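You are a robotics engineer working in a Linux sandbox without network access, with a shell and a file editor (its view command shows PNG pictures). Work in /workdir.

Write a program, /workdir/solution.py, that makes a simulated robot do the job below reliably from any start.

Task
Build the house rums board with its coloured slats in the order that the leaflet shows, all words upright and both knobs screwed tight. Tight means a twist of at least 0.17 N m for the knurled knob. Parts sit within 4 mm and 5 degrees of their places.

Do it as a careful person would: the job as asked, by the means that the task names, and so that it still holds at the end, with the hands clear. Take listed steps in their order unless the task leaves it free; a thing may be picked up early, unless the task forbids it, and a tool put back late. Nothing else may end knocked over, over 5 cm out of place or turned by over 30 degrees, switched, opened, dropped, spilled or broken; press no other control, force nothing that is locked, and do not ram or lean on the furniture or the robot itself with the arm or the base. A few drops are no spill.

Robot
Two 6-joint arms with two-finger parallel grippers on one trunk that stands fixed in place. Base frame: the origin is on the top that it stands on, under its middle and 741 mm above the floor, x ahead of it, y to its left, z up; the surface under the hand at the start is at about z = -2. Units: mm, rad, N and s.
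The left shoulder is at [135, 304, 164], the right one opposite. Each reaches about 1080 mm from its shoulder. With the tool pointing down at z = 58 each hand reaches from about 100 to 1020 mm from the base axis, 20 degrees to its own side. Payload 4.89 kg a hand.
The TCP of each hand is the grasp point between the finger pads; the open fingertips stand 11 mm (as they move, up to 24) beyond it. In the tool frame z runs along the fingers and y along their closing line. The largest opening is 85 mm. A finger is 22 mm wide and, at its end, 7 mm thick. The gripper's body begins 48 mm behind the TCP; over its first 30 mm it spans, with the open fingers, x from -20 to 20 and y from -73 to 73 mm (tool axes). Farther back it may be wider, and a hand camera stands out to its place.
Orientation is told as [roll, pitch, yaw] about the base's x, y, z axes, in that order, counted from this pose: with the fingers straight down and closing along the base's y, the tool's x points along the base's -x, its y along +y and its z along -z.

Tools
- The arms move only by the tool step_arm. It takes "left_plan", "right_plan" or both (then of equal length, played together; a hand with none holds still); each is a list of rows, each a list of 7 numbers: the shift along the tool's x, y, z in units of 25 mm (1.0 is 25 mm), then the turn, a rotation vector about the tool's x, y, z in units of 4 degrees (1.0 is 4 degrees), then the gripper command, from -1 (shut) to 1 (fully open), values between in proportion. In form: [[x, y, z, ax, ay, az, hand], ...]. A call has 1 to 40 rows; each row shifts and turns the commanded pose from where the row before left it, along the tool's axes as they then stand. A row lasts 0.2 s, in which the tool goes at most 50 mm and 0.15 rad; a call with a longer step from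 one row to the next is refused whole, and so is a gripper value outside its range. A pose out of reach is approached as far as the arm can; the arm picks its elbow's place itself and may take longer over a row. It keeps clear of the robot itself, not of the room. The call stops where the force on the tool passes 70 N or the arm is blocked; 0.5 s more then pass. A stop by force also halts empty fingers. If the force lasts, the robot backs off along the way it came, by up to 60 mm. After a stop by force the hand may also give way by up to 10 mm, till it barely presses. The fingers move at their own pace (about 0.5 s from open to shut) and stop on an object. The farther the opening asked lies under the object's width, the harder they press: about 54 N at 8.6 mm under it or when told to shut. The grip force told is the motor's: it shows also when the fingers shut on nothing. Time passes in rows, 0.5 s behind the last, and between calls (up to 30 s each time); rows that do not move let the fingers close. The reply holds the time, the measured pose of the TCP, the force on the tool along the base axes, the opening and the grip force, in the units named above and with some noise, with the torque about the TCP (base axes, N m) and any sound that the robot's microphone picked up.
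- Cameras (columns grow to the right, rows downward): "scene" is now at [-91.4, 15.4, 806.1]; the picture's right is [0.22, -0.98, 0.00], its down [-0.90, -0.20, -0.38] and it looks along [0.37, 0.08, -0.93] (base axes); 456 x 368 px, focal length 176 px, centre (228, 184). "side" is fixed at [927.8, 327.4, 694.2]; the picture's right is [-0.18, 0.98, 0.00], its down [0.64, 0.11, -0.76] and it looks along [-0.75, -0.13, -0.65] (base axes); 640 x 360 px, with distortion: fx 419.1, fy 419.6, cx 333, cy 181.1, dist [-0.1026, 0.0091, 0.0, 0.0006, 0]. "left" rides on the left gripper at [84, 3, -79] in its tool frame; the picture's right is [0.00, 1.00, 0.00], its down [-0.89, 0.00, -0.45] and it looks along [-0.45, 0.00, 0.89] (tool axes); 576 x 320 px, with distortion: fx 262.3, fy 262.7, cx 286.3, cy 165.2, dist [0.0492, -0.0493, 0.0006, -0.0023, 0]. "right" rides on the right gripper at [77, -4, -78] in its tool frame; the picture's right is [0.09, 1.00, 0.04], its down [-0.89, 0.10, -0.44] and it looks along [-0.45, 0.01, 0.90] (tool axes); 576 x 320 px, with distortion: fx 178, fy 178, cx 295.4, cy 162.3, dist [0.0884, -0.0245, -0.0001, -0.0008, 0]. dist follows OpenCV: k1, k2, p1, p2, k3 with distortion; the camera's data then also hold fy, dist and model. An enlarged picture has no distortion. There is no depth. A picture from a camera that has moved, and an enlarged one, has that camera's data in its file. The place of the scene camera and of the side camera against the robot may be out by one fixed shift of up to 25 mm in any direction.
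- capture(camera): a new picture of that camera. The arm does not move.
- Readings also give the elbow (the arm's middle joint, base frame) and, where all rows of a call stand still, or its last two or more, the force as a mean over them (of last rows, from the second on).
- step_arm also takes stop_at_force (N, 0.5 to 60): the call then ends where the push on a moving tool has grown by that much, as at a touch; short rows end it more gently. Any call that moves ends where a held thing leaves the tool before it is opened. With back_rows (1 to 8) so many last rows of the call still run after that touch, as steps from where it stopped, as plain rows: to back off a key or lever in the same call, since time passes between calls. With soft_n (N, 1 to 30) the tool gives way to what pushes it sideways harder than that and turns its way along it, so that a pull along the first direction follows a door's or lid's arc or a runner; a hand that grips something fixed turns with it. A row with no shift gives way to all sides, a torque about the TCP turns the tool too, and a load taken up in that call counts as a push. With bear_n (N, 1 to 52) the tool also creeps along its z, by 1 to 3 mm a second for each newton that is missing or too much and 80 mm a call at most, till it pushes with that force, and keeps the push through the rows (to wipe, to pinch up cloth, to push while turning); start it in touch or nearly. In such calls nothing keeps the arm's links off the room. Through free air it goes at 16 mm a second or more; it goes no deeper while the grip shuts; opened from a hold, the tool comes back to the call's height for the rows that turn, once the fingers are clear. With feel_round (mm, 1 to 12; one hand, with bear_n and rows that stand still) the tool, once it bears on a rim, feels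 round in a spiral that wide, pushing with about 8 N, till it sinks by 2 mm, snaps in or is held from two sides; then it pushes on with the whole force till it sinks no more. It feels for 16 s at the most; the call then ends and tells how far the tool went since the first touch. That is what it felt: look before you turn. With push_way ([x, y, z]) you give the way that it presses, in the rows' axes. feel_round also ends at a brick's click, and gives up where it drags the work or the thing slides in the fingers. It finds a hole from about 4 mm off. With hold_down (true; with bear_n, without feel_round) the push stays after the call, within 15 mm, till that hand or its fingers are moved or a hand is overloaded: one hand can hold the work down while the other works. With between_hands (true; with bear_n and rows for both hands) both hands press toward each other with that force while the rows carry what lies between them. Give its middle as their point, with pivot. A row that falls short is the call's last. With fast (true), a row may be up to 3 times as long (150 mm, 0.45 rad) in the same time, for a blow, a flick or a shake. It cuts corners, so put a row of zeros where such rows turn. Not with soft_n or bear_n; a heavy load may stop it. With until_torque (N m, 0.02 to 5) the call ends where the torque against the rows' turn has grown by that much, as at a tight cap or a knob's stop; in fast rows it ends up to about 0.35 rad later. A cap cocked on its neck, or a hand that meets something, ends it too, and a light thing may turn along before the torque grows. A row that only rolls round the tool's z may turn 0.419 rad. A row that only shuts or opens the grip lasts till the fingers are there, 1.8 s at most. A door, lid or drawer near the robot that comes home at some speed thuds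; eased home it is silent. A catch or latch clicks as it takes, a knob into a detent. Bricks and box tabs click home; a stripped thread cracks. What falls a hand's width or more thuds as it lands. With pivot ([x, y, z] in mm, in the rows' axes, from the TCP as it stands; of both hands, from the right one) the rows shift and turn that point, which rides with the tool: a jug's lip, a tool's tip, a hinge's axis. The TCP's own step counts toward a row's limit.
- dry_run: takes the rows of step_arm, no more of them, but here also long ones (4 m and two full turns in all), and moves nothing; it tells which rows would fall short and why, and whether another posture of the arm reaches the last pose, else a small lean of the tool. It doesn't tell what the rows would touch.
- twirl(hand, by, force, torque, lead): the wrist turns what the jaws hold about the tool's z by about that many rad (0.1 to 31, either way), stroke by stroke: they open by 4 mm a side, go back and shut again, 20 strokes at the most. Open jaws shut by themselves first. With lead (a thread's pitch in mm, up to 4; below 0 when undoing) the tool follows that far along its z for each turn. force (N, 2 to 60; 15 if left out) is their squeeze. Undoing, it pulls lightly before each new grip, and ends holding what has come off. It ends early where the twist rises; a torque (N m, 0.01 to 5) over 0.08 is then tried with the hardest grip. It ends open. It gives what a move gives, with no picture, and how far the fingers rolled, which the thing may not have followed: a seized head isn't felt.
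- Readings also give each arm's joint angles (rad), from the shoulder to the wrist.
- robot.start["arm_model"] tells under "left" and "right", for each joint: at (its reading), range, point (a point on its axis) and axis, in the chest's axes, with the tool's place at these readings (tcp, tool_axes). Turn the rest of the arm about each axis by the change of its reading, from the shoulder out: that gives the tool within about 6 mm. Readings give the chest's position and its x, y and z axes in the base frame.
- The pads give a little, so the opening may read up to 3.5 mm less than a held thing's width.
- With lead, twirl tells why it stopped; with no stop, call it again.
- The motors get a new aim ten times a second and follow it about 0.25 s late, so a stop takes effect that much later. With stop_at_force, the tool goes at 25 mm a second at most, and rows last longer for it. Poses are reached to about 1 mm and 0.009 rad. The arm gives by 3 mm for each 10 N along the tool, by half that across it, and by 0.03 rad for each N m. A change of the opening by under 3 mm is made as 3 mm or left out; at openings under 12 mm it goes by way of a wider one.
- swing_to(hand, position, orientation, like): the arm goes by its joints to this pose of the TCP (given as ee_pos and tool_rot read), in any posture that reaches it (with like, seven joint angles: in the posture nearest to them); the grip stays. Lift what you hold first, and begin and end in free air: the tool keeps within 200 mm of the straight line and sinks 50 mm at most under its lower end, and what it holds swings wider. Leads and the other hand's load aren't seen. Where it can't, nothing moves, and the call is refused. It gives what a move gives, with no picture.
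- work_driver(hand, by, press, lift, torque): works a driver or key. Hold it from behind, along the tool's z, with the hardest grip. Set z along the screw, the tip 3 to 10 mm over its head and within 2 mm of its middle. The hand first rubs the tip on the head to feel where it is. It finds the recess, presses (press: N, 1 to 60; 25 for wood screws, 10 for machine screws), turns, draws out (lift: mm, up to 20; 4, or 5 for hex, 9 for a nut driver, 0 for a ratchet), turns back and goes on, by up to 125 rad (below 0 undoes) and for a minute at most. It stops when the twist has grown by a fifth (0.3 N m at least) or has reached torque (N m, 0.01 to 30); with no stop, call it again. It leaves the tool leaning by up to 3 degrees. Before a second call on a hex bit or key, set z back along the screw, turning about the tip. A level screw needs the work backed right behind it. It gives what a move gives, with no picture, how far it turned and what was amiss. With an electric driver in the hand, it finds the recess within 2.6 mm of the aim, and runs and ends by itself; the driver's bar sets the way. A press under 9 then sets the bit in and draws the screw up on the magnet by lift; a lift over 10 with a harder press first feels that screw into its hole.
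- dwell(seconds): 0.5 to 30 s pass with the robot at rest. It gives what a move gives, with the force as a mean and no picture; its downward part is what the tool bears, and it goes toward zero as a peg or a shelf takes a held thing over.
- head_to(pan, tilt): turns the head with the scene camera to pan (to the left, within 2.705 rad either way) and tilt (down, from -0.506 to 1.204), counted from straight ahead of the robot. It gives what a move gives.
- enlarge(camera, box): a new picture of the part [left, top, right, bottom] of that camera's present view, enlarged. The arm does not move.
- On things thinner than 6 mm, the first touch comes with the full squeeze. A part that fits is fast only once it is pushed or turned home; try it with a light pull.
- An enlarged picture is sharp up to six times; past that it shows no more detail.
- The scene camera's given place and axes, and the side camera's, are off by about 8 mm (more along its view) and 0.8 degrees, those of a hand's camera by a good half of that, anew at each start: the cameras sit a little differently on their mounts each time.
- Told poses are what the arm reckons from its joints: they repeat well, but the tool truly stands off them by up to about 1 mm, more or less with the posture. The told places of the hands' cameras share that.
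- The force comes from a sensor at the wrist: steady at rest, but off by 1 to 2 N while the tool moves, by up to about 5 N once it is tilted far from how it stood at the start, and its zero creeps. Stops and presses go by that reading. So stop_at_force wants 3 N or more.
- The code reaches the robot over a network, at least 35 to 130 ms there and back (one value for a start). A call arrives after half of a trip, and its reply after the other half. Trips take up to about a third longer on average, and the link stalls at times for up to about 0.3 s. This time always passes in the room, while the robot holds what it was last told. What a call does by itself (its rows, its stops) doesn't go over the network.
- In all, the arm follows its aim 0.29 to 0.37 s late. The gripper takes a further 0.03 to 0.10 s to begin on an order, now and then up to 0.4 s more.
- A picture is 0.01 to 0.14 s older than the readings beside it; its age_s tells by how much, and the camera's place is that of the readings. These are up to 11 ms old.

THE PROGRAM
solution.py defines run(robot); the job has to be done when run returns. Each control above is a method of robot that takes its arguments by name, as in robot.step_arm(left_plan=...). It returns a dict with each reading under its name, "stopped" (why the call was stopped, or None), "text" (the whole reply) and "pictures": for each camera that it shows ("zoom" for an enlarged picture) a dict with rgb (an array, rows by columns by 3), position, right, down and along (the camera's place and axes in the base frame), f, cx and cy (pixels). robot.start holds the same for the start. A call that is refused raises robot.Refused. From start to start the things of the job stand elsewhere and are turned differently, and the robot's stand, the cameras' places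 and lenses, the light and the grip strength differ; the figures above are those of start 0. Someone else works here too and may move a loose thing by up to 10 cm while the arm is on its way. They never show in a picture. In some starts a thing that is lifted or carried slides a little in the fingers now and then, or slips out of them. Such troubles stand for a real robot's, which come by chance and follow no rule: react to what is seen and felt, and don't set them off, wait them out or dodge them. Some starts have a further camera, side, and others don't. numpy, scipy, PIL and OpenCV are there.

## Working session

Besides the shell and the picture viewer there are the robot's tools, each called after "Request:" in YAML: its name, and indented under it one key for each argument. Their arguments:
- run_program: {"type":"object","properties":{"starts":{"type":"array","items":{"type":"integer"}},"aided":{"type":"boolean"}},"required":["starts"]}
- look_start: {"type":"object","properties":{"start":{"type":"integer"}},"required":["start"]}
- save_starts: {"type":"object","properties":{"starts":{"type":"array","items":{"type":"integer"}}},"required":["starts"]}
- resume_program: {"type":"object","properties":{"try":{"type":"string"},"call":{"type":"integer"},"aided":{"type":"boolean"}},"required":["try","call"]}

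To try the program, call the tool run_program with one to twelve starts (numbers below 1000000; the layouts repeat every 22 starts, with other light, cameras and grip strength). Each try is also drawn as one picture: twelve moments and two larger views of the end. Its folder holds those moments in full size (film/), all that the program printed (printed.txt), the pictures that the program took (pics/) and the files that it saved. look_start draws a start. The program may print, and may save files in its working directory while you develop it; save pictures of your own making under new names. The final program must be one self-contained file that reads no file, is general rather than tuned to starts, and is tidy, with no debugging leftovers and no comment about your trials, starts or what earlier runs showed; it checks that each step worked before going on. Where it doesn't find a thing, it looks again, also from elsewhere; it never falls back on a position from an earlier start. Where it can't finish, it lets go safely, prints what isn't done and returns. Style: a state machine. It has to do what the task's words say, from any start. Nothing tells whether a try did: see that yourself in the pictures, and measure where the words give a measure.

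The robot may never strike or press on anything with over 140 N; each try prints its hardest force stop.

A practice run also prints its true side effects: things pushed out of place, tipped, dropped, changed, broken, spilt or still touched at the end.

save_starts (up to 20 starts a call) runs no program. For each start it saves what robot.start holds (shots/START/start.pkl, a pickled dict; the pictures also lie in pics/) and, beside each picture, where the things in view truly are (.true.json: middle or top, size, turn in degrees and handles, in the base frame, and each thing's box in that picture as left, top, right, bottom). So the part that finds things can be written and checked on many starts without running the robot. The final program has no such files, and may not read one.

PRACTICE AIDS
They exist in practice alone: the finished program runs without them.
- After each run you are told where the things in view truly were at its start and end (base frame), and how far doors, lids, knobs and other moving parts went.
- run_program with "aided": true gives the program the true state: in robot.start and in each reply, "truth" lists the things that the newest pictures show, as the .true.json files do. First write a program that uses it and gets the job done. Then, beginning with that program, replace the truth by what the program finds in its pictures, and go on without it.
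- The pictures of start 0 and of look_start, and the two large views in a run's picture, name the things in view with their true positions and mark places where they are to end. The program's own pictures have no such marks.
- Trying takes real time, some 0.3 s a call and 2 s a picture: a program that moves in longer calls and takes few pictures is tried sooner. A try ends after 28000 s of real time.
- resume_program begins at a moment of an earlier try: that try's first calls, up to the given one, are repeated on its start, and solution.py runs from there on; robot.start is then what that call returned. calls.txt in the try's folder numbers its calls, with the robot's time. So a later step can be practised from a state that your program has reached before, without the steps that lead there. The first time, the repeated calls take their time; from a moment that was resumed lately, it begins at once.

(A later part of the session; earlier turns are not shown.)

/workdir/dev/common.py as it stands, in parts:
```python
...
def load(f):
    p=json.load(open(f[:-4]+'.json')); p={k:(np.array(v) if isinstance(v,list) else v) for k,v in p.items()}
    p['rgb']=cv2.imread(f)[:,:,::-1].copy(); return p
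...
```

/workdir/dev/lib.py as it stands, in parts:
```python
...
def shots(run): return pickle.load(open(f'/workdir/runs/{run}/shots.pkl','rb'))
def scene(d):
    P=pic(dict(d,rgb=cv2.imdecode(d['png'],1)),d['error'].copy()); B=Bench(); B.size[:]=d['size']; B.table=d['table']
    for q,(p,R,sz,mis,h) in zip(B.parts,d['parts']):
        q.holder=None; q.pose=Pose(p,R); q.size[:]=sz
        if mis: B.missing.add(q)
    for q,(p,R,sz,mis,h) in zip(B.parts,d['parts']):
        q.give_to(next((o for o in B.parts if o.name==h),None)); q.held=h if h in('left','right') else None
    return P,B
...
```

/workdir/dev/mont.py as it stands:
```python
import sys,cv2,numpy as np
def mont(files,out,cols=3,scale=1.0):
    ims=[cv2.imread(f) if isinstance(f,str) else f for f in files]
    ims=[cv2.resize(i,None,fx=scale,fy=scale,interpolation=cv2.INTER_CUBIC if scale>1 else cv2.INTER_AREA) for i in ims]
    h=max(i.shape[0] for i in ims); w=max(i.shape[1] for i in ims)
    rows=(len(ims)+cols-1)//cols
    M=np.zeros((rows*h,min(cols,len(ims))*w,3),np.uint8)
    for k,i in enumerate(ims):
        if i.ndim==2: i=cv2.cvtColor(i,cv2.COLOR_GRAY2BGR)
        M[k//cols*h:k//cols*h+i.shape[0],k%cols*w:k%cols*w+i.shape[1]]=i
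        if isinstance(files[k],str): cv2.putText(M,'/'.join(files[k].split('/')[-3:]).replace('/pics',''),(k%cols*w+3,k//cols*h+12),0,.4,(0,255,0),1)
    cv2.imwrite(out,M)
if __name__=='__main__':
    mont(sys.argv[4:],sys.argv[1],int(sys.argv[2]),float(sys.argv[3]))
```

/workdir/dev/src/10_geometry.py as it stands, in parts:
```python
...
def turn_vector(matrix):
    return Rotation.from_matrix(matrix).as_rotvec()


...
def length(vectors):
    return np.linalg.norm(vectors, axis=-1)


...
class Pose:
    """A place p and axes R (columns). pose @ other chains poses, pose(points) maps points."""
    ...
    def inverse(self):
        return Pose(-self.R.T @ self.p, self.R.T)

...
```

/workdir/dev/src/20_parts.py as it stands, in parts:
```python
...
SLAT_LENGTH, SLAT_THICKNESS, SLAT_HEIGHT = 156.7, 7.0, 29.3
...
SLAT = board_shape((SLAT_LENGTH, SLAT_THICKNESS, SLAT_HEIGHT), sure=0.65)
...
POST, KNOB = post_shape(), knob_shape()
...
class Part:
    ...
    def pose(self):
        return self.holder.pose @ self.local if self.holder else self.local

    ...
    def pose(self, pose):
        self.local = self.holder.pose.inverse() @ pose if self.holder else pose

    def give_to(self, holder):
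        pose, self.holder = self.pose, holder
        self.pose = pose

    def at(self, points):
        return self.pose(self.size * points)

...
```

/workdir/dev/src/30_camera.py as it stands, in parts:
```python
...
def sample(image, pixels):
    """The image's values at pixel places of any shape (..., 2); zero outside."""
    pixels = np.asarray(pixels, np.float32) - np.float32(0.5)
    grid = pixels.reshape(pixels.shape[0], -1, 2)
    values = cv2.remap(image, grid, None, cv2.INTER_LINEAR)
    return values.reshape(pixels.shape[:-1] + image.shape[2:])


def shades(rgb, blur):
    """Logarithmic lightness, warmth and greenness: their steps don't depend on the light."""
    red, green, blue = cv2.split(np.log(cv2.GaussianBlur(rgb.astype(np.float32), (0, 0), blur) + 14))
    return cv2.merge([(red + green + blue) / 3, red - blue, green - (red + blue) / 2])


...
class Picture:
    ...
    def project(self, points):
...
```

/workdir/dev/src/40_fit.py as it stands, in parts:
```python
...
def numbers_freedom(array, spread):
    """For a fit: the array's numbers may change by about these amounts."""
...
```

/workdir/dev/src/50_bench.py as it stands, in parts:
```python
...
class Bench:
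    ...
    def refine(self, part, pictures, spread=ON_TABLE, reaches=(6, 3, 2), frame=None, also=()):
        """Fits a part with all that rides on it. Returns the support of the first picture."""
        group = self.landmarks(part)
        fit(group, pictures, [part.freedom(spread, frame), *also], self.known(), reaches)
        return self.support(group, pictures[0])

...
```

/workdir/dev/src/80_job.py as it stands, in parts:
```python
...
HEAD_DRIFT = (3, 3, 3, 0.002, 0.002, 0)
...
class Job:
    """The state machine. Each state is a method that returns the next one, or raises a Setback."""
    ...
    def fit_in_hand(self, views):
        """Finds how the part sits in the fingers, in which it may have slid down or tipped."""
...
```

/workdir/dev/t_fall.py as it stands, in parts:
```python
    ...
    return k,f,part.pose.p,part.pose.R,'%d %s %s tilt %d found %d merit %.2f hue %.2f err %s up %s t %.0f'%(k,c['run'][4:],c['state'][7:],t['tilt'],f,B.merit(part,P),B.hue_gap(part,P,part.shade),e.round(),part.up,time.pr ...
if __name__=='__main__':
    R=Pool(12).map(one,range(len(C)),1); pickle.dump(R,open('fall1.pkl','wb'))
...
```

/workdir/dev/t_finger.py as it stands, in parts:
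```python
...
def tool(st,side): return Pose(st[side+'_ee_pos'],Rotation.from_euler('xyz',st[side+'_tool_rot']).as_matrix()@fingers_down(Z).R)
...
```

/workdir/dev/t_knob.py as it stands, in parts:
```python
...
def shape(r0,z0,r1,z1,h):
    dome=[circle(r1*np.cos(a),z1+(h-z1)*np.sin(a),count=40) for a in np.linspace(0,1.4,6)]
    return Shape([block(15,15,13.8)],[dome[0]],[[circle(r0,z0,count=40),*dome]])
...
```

View /workdir/dev/m.png

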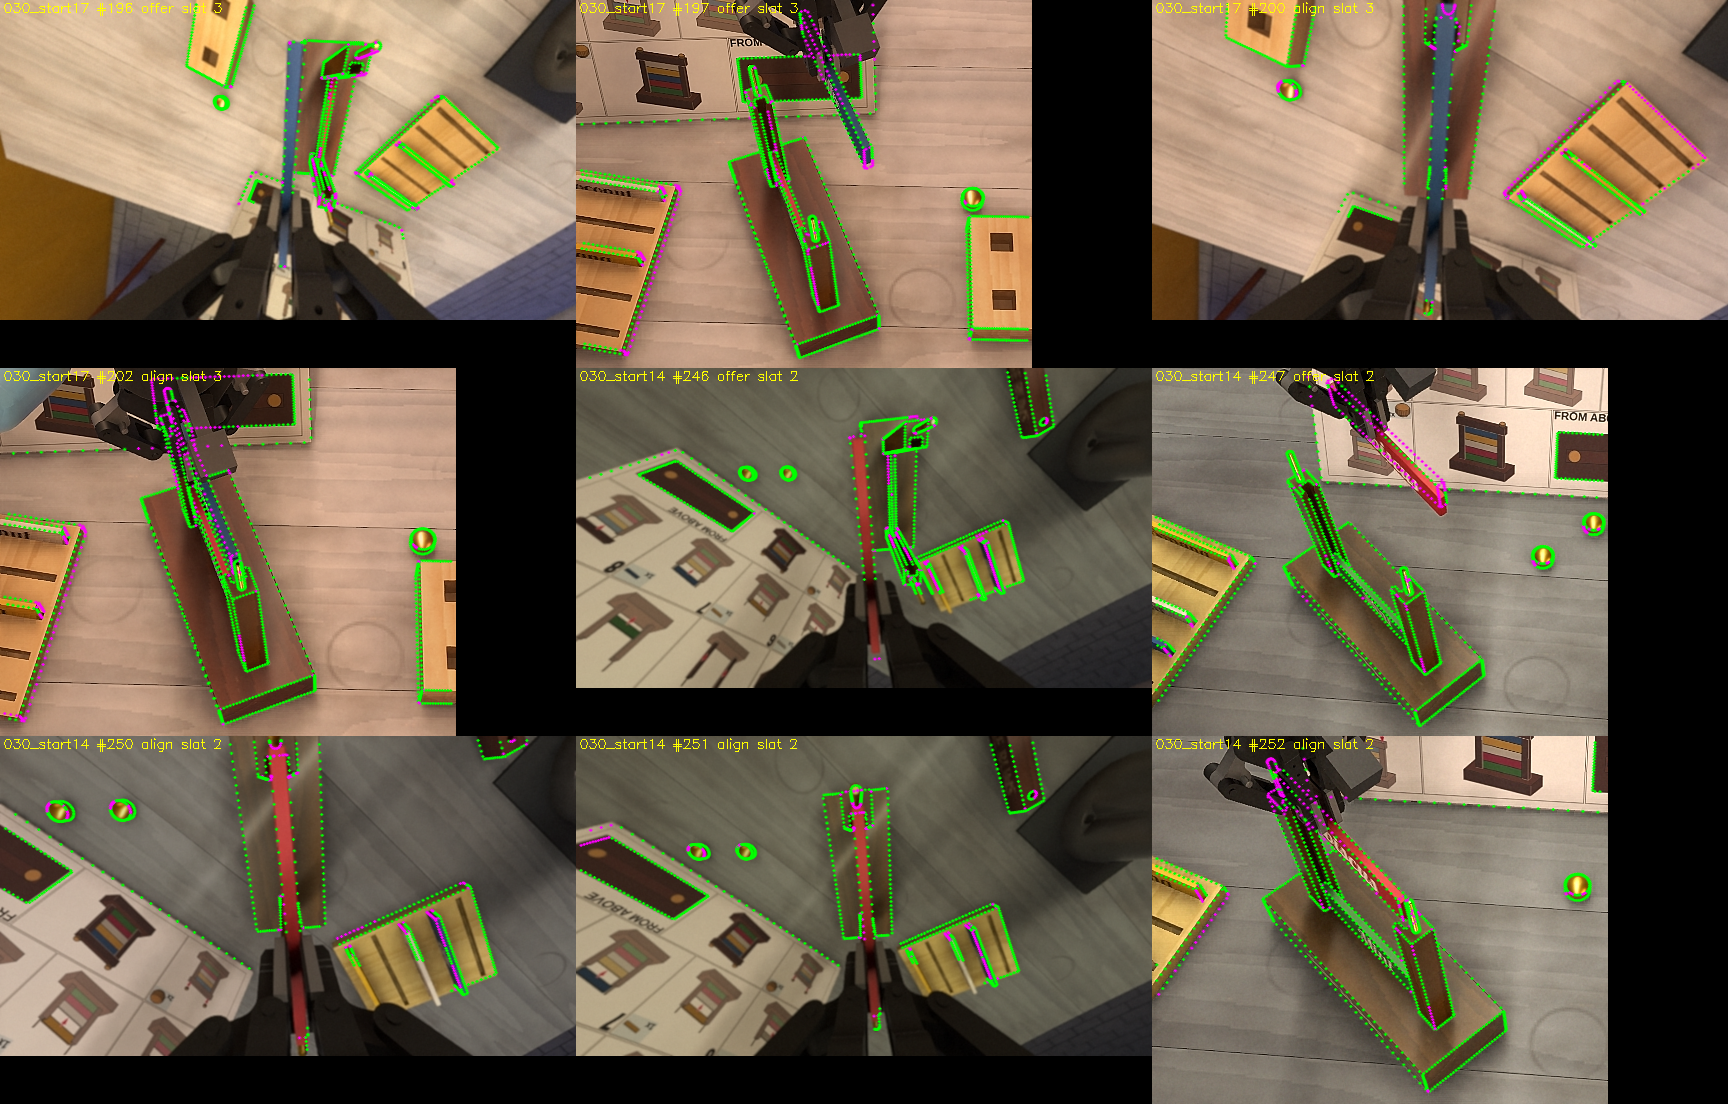

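```bash
cd /workdir/dev && cat > t_hand0.py <<'E'
from lib import *
NAMES = dict(post='grooved', slat=' slat', knob='knob', rail='rail')
out=[]
for f in sorted(glob.glob('/workdir/runs/027_*')+glob.glob('/workdir/runs/03*')):
    r=f.split('/')[-1]
    try: S=shots(r)
    except Exception: continue
    for i,d in enumerate(S):
        if d['state'].startswith('offer') and S[i-1]['state'].startswith('grasp') and i+4<len(S) and S[i+1]['state']==d['state'] and all(x['state'].startswith('align') for x in S[i+2:i+5]):
            out.append(dict(run=r,shots=S[i:i+5]))
pickle.dump(out,open('hand.pkl','wb')); print(len(out))
E
python3 t_hand0.py; cat > t_hand.py <<'E'
from lib import *
from multiprocessing import Pool
from types import SimpleNamespace as NS
cv2.setNumThreads(1)
NAMES = dict(post='grooved', slat=' slat', knob='knob', rail='rail')
H=pickle.load(open('hand.pkl','rb'))
def centre(p): return p.at((p.shape.low+p.shape.high)/2)
def err(part,ds,tool):
    ts=[t for d in ds for t in d['truth'] if NAMES[part.name] in t['name']]
    t=min(ts,key=lambda t:length(centre(part)-t['centre']),default=None)
    if t is None or length(centre(part)-t['centre'])>30: return np.full(5,np.nan)
    e=tool.R.T@(centre(part)-t['centre']); return np.array([*e,np.degrees(np.arccos(np.clip(part.pose.R[2,2],-1,1))),t['tilt']])
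def one(k):
    h=H[k]; d=h['shots'][0]; P,B=scene(d); part=[q for q in B.parts if q.held][0]; a=('right','left').index(part.held)
    arm=NS(pose=Pose(*d['tools'][a][:2])); part.give_to(arm); l0=part.local
    J=NS(plan=NS(arm=arm),step=NS(part=part),gauged=False,bench=B); res=[err(part,h['shots'][:2],arm.pose)]; mv=[]
    for ds in h['shots'][:2],h['shots'][2:]:
        if part.shape is KNOB and mv: res.append(res[-1]); mv.append(mv[-1]); break
        arm.pose=Pose(*ds[0]['tools'][a][:2]); V=[scene(x)[0] for x in ds]
        B.refine(B.foot,V,also=[numbers_freedom(V[-1].error,HEAD_DRIFT)])
        Job.fit_in_hand(J,V); res.append(err(part,ds,arm.pose))
        m=Pose(-12*Z)@part.local@l0.inverse()@Pose(12*Z); mv.append([*m.p,np.degrees(turn_vector(m.R)[1])])
    return part.name,np.array(res),np.array(mv)
def report():
    R=Pool(2).map(one,range(len(H)))
    for name in NAMES:
        I=[k for k,r in enumerate(R) if r[0]==name and np.isfinite(r[1][0,0])]
        calm=[k for k in I if abs(R[k][1][0,2])<3.2 and R[k][1][0,4]<=1]
        M=np.array([R[k][2] for k in calm]); E=np.array([R[k][1] for k in calm])
        print(name,len(calm),'moved rms',np.sqrt((M[:,1]**2).mean(0)),'max',abs(M[:,1]).max(0),'err rms before',np.sqrt(np.nanmean(E[:,0,:3]**2,0)),'after',np.sqrt(np.nanmean(E[:,2,:3]**2,0)))
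        for k in I:
            if k not in calm: print('   ',k,H[k]['run'],*[x.round(1) for x in R[k][1]],R[k][2][1].round(1))
if __name__=='__main__': report()
E
time python3 t_hand.py
```

```text
124multiprocessing.pool.RemoteTraceback: 
"""
Traceback (most recent call last):
  File "/workdir/dev/t_hand.py", line 20, in one
    B.refine(B.foot,V,also=[numbers_freedom(V[-1].error,HEAD_DRIFT)])
    ~~~~~~~~^^^^^^^^^^^^^^^^^^^^^^^^^^^^^^^^^^^^^^^^^^^^^^^^^^^^^^^^^
  File "/workdir/dev/src/50_bench.py", line 100, in refine
    fit(group, pictures, [part.freedom(spread, frame), *also], self.known(), reaches)
                                                               ~~~~~~~~~~^^
  File "/workdir/dev/src/50_bench.py", line 69, in known
    return [part for part in self.parts if not (part in self.missing or part.holder in self.missing or part in but)]
                                                                        ^^^^^^^^^^^^^^^^^^^^^^^^^^^
TypeError: unhashable type: 'types.SimpleNamespace'
"""

The above exception was the direct cause of the following exception:

Traceback (most recent call last):
  File "/workdir/dev/t_hand.py", line 33, in <module>
    if __name__=='__main__': report()
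                             ~~~~~~^^
  File "/workdir/dev/t_hand.py", line 25, in report
    R=Pool(2).map(one,range(len(H)))
TypeError: unhashable type: 'types.SimpleNamespace'

real	0m0.642s
user	0m0.736s
sys	0m0.161s
```

```bash
cd /workdir/dev && sed -i 's/^from types import SimpleNamespace as NS/class NS:\n    def __init__(s,**k): s.__dict__.update(k)/' t_hand.py && time python3 t_hand.py | sed 's/  */ /g'
```

```text
post 33 moved rms [1.45 0.41 1.73 0.56] max [3.11 0.83 4.64 1.92] err rms before [1.1 0.44 1.14] after [1.03 0.46 1.29]
 22 027_start19 [ 2.8 0.8 -15.7 0.1 0. ] [ 0.6 0.7 -2.8 0.4 0. ] [-1.5 -0.3 0.8 0.7 1. ] [-4.3 0. 16.3 0.3]
slat 55 moved rms [1.28 0.32 1.13 1.03] max [4.44 0.89 4.07 4.83] err rms before [0.92 0.42 0.65] after [0.95 0.46 1.13]
 25 027_start19 [ 0.5 -0. -4. 0.3 4. ] [-0. -0.5 -3.7 5.5 4. ] [-0.6 -0.6 -3. 0.8 1. ] [ 0.3 -0.4 -0.9 -4.4]
 45 027_start8 [-4.6 0.3 4.4 0.2 1. ] [-4.7 0.7 -0.4 2.1 1. ] [-0.4 0.5 0.2 0.9 1. ] [ 3. 0.2 -3.2 2.6]
 55 030_start11 [-0.3 -0.6 -2.8 0.2 3. ] [-3.2 -0.5 -0.6 5.9 3. ] [-3. 0.4 -0.9 0.4 3. ] [-2.1 -0. -0.3 -5.9]
 58 030_start11 [ 0.3 -0. -7.1 0.1 8. ] [-1. 0.2 -3. 6.7 8. ] [-0.1 0.3 -2.6 2.6 1. ] [ 1.1 0.2 1.2 -9.1]
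 59 030_start11 [-0.6 -0.4 -3.4 0.1 3. ] [-0.9 -0.1 -2.5 4.9 3. ] [-0.4 0.5 -2.6 2.1 3. ] [-0.1 -0.1 -0.4 -2.7]
 66 030_start12 [ 0.2 -0.3 -3.1 0.1 2. ] [-0.1 -0.4 -0.8 2.1 2. ] [ 0.5 -0.6 -0.2 0.5 1. ] [ 1.2 0.1 1.8 -2.4]
 67 030_start12 [ 0.3 -0.7 -4.5 0. 3. ] [ 0.3 -0.5 -1.8 3.6 3. ] [ 0.4 0.1 -2.5 0.3 0. ] [ 0.4 -0.1 1.6 -3.3]
 76 030_start14 [ -0.1 0.3 -11. 0.2 5. ] [-2. -0.4 -0.5 3.7 5. ] [-2.9 0.1 -0.8 1.8 3. ] [-2.9 -0.3 9.6 -3.6]
 110 030_start3 [ 0.2 0.4 -4.1 0.3 4. ] [-1.2 -0.7 -1.4 5.5 4. ] [-0.3 0.1 -1.8 0.1 0. ] [ 0.4 0.1 1.7 -3.6]
knob 17 moved rms [0.01 0.31 0.58 0. ] max [0.02 0.77 0.93 0. ] err rms before [0.79 0.35 0.83] after [0.79 0.39 0.67]
rail 9 moved rms [0.51 0.43 3.11 0.32] max [1.18 1.01 8.92 0.66] err rms before [0.48 0.32 1.06] after [0.53 0.43 1.59]
real	0m43.307s
user	1m24.147s
sys	0m0.320s
```

```bash
cd /workdir/dev && cat > t_v.py <<'E'
from t_hand import *
# residuals of the two ends and the width in the hand view, at the grasp-time estimate
rows=[]
for k,h in enumerate(H):
    d=h['shots'][0]; P,B=scene(d); part=[q for q in B.parts if q.held][0]; a=('right','left').index(part.held)
    if part.shape is not SLAT: continue
    tool=Pose(*d['tools'][a][:2]); e=err(part,h['shots'][:2],tool); sg=np.sign(part.pose.R[:,0]@tool.R[:,0]); out=[]
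    im=shades(P.rgb,.7)
    for end in(1,-1):
        xs=np.arange(-8,8,.1); pts=part.at(np.array([[(sg*end*SLAT_LENGTH/2+sg*x,y,SLAT_HEIGHT) for y in(-1.5,0,1.5)] for x in xs]))
        g=length(ndimage.gaussian_filter1d(sample(im,P.project(pts)).mean(1)*[1,1.6,1.6],4,0,1)); out.append(xs[np.argmax(g)])
    for x0 in(60,20):
        ys=np.arange(-6,6,.05); pts=part.at(np.array([[(sg*(x0+x),y,SLAT_HEIGHT) for x in range(-10,11,2)] for y in ys]))
        g=length(ndimage.gaussian_filter1d(sample(im,P.project(pts)).mean(1)*[1,1.6,1.6],6,0,1)); out.append(ys[120+np.argmax(g[120:])]-ys[np.argmax(g[:120])])
    print(k,h['run'][9:],part.held[0],e[[0,2,4]].round(1),np.array(out).round(1),end=' | ')
E
python3 t_v.py | sed 's/  */ /g; s/\[ /[/g; s/ \]/]/g'
```

```text
2 1 r [-2.9 0.6 0.] [2.9 1.4 8.6 7.6] | 3 1 l [0.3 0.3 0.] [-0.3 -1.5 7. 6.7] | 4 1 r [-0.4 0.9 1.] [2.2 -1.5 8.8 8.] | 7 12 r [0.5 -0.6 0.] [-3.9 0.4 7.2 6.8] | 8 12 r [-0.4 -0.2 0.] [-3.2 0.5 7.1 6.7] | 9 12 l [0.3 0.1 0.] [4.3 -0.1 7.3 7.6] | 10 12 l [0.2 -0.3 0.] [3. -0.4 7. 7.] | 13 13 r [0. -1.8 1.] [2.1 1.2 6.9 6.7] | 14 13 r [1.2 -0.5 0.] [2.1 -1.3 7. 6.7] | 15 13 r [0.3 -0.9 0.] [2.8 -0.8 7.4 7.3] | 16 13 l [-1.8 -0.7 0.] [-8. -0.2 7.2 7.4] | 17 13 l [-1.9 0. 0.] [-8. -7.2 7.2 7.3] | 23 19 r [-0.2 -0. 0.] [6.1 -0.6 7.1 6.9] | 24 19 r [0.3 -0.3 0.] [5.6 -0.4 7. 7.1] | 25 19 l [0.5 -4. 4.] [3.5 -1.8 6.8 7.] | 26 19 r [-0.4 -0.2 0.] [6.4 -0.4 6.8 7.1] | 27 19 r [-0. 0. 0.] [6. -0.8 7. 7.3] | 33 7 l [-0. -0.8 0.] [7.1 -1.4 8.3 7.8] | 34 7 l [0.1 -1.2 0.] [7.1 -1.1 8.4 7.7] | 35 7 r [0.1 -0. 0.] [-8. -8. 6.9 6.5] | 36 7 l [-0.5 -0.1 0.] [6.2 -2.2 8.8 7.2] | 37 7 l [0.5 -0.8 0.] [7. -2.7 9.1 8.5] | 43 8 l [0.6 0.8 0.] [3.3 -1.1 6.8 7.] | 44 8 l [0.9 0.4 0.] [2.1 -1.9 6.9 7.2] | 45 8 r [-4.6 4.4 1.] [5.7 -0.2 8.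 7.8] | 46 8 l [0.9 0.2 0.] [3.4 -0.6 7.1 6.5] | 47 8 l [0.6 0.5 0.] [2.9 -0.7 7.4 7.1] | 55 11 r [-0.3 -2.8 3.] [2.2 -2.3 6.3 6.1] | 56 11 r [-0.5 -1. 0.] [4. 1.2 6.9 6.5] | 57 11 r [0.4 -0.8 1.] [3.5 -0.4 6.4 6.4] | 58 11 r [0.3 -7.1 8.] [3.2 -3.8 5.7 6.] | 59 11 r [-0.6 -3.4 3.] [4.2 -1. 6.6 6.3] | 65 12 r [-1.2 -0.4 0.] [-1.4 0.7 7.2 6.9] | 66 12 r [0.2 -3.1 2.] [-3.1 0.2 6.7 6.5] | 67 12 l [0.3 -4.5 3.] [4.4 1. 6.7 7.1] | 68 12 l [0. -0.4 0.] [3.6 -1.1 6.7 7.] | 69 12 r [0.5 -0.8 0.] [-3.6 -0.5 7. 6.8] | 75 14 l [0.4 -0.4 0.] [0.4 -1.1 7.1 6.6] | 76 14 l [-0.1 -11. 5.] [-0.6 6.5 6.4 5.8] | 79 16 r [0.4 -0.9 0.] [6.8 0.1 8.2 8.] | 80 16 r [-0.2 -0.5 0.] [6.7 0.4 7.6 7.2] | 81 16 r [-0.4 -0.7 0.] [6.7 0.2 8.2 7.5] | 82 16 r [0.3 -0.8 0.] [7.3 0.2 7.9 7.1] | 83 16 l [-0.3 -0.6 0.] [0.3 -0.6 8. 7.6] | 89 17 r [-0.4 -0.2 0.] [1.6 0.9 6.7 6.5] | 90 17 r [-0.2 -0.2 0.] [2. 1. 7. 6.4] | 91 17 l [-0.1 -0.2 0.] [-0. -1.2 6.7 5.9] | 94 2 l [-3. -0.6 1.] [-2.4 0.6 7. 6.9] | 95 2 r [-0.8 -0.3 0.] [5.7 -2.3 7.2 7.] | 96 2 r [0. -1. 0.] [6.9 -0.2 6.9 6.9] | 97 2 l [-3.3 -0.8 0.] [-1.4 0.8 7.3 7.] | 98 2 r [-0.4 -0.4 0.] [7.5 -7.6 7. 6.9] | 101 21 r [-0.2 -0.9 0.] [4.4 -0.3 7. 6.7] | 102 21 l [0.1 -0.1 0.] [7.5 -1.4 6.9 7.1] | 103 21 l [0.4 0.6 0.] [7.4 -3.1 7.4 8.] | 104 21 l [0.8 -0.5 0.] [7.2 -1.3 6.9 7.] | 105 21 l [-0. 0.7 0.] [0.1 -1.9 7. 7.1] | 110 3 l [0.2 -4.1 4.] [-0.9 -1.4 6.4 6.2] | 111 3 l [-0.1 -0.7 0.] [0.5 0.1 7.1 6.6] | 112 3 r [-0.8 -0.7 1.] [0.5 -1.7 6.7 6.4] | 113 3 l [0. -0.9 0.] [0.5 -0.1 7.6 6.8] | 114 3 l [-0.4 -0.3 0.] [0.4 -0.3 7. 6.5] | 122 6 l [-0.8 -0.7 0.] [-2.5 -0.5 7.3 7.3] | 123 6 l [-0.8 -0.4 0.] [-1.8 0.8 7.2 7.1] | 
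```

```bash
cd /workdir && wc -l dev/src/*.py && cat dev/build.sh
```

```text
  140 dev/src/10_geometry.py
  202 dev/src/20_parts.py
  161 dev/src/30_camera.py
  140 dev/src/40_fit.py
  282 dev/src/50_bench.py
  239 dev/src/60_arm.py
  155 dev/src/70_steps.py
  118 dev/src/75_plan.py
  546 dev/src/80_job.py
 1983 total
#!/bin/bash
cd /workdir; cat dev/src/*.py "$@" > solution.py; python3 -m pyflakes solution.py 2>/dev/null; python3 -m py_compile solution.py
```

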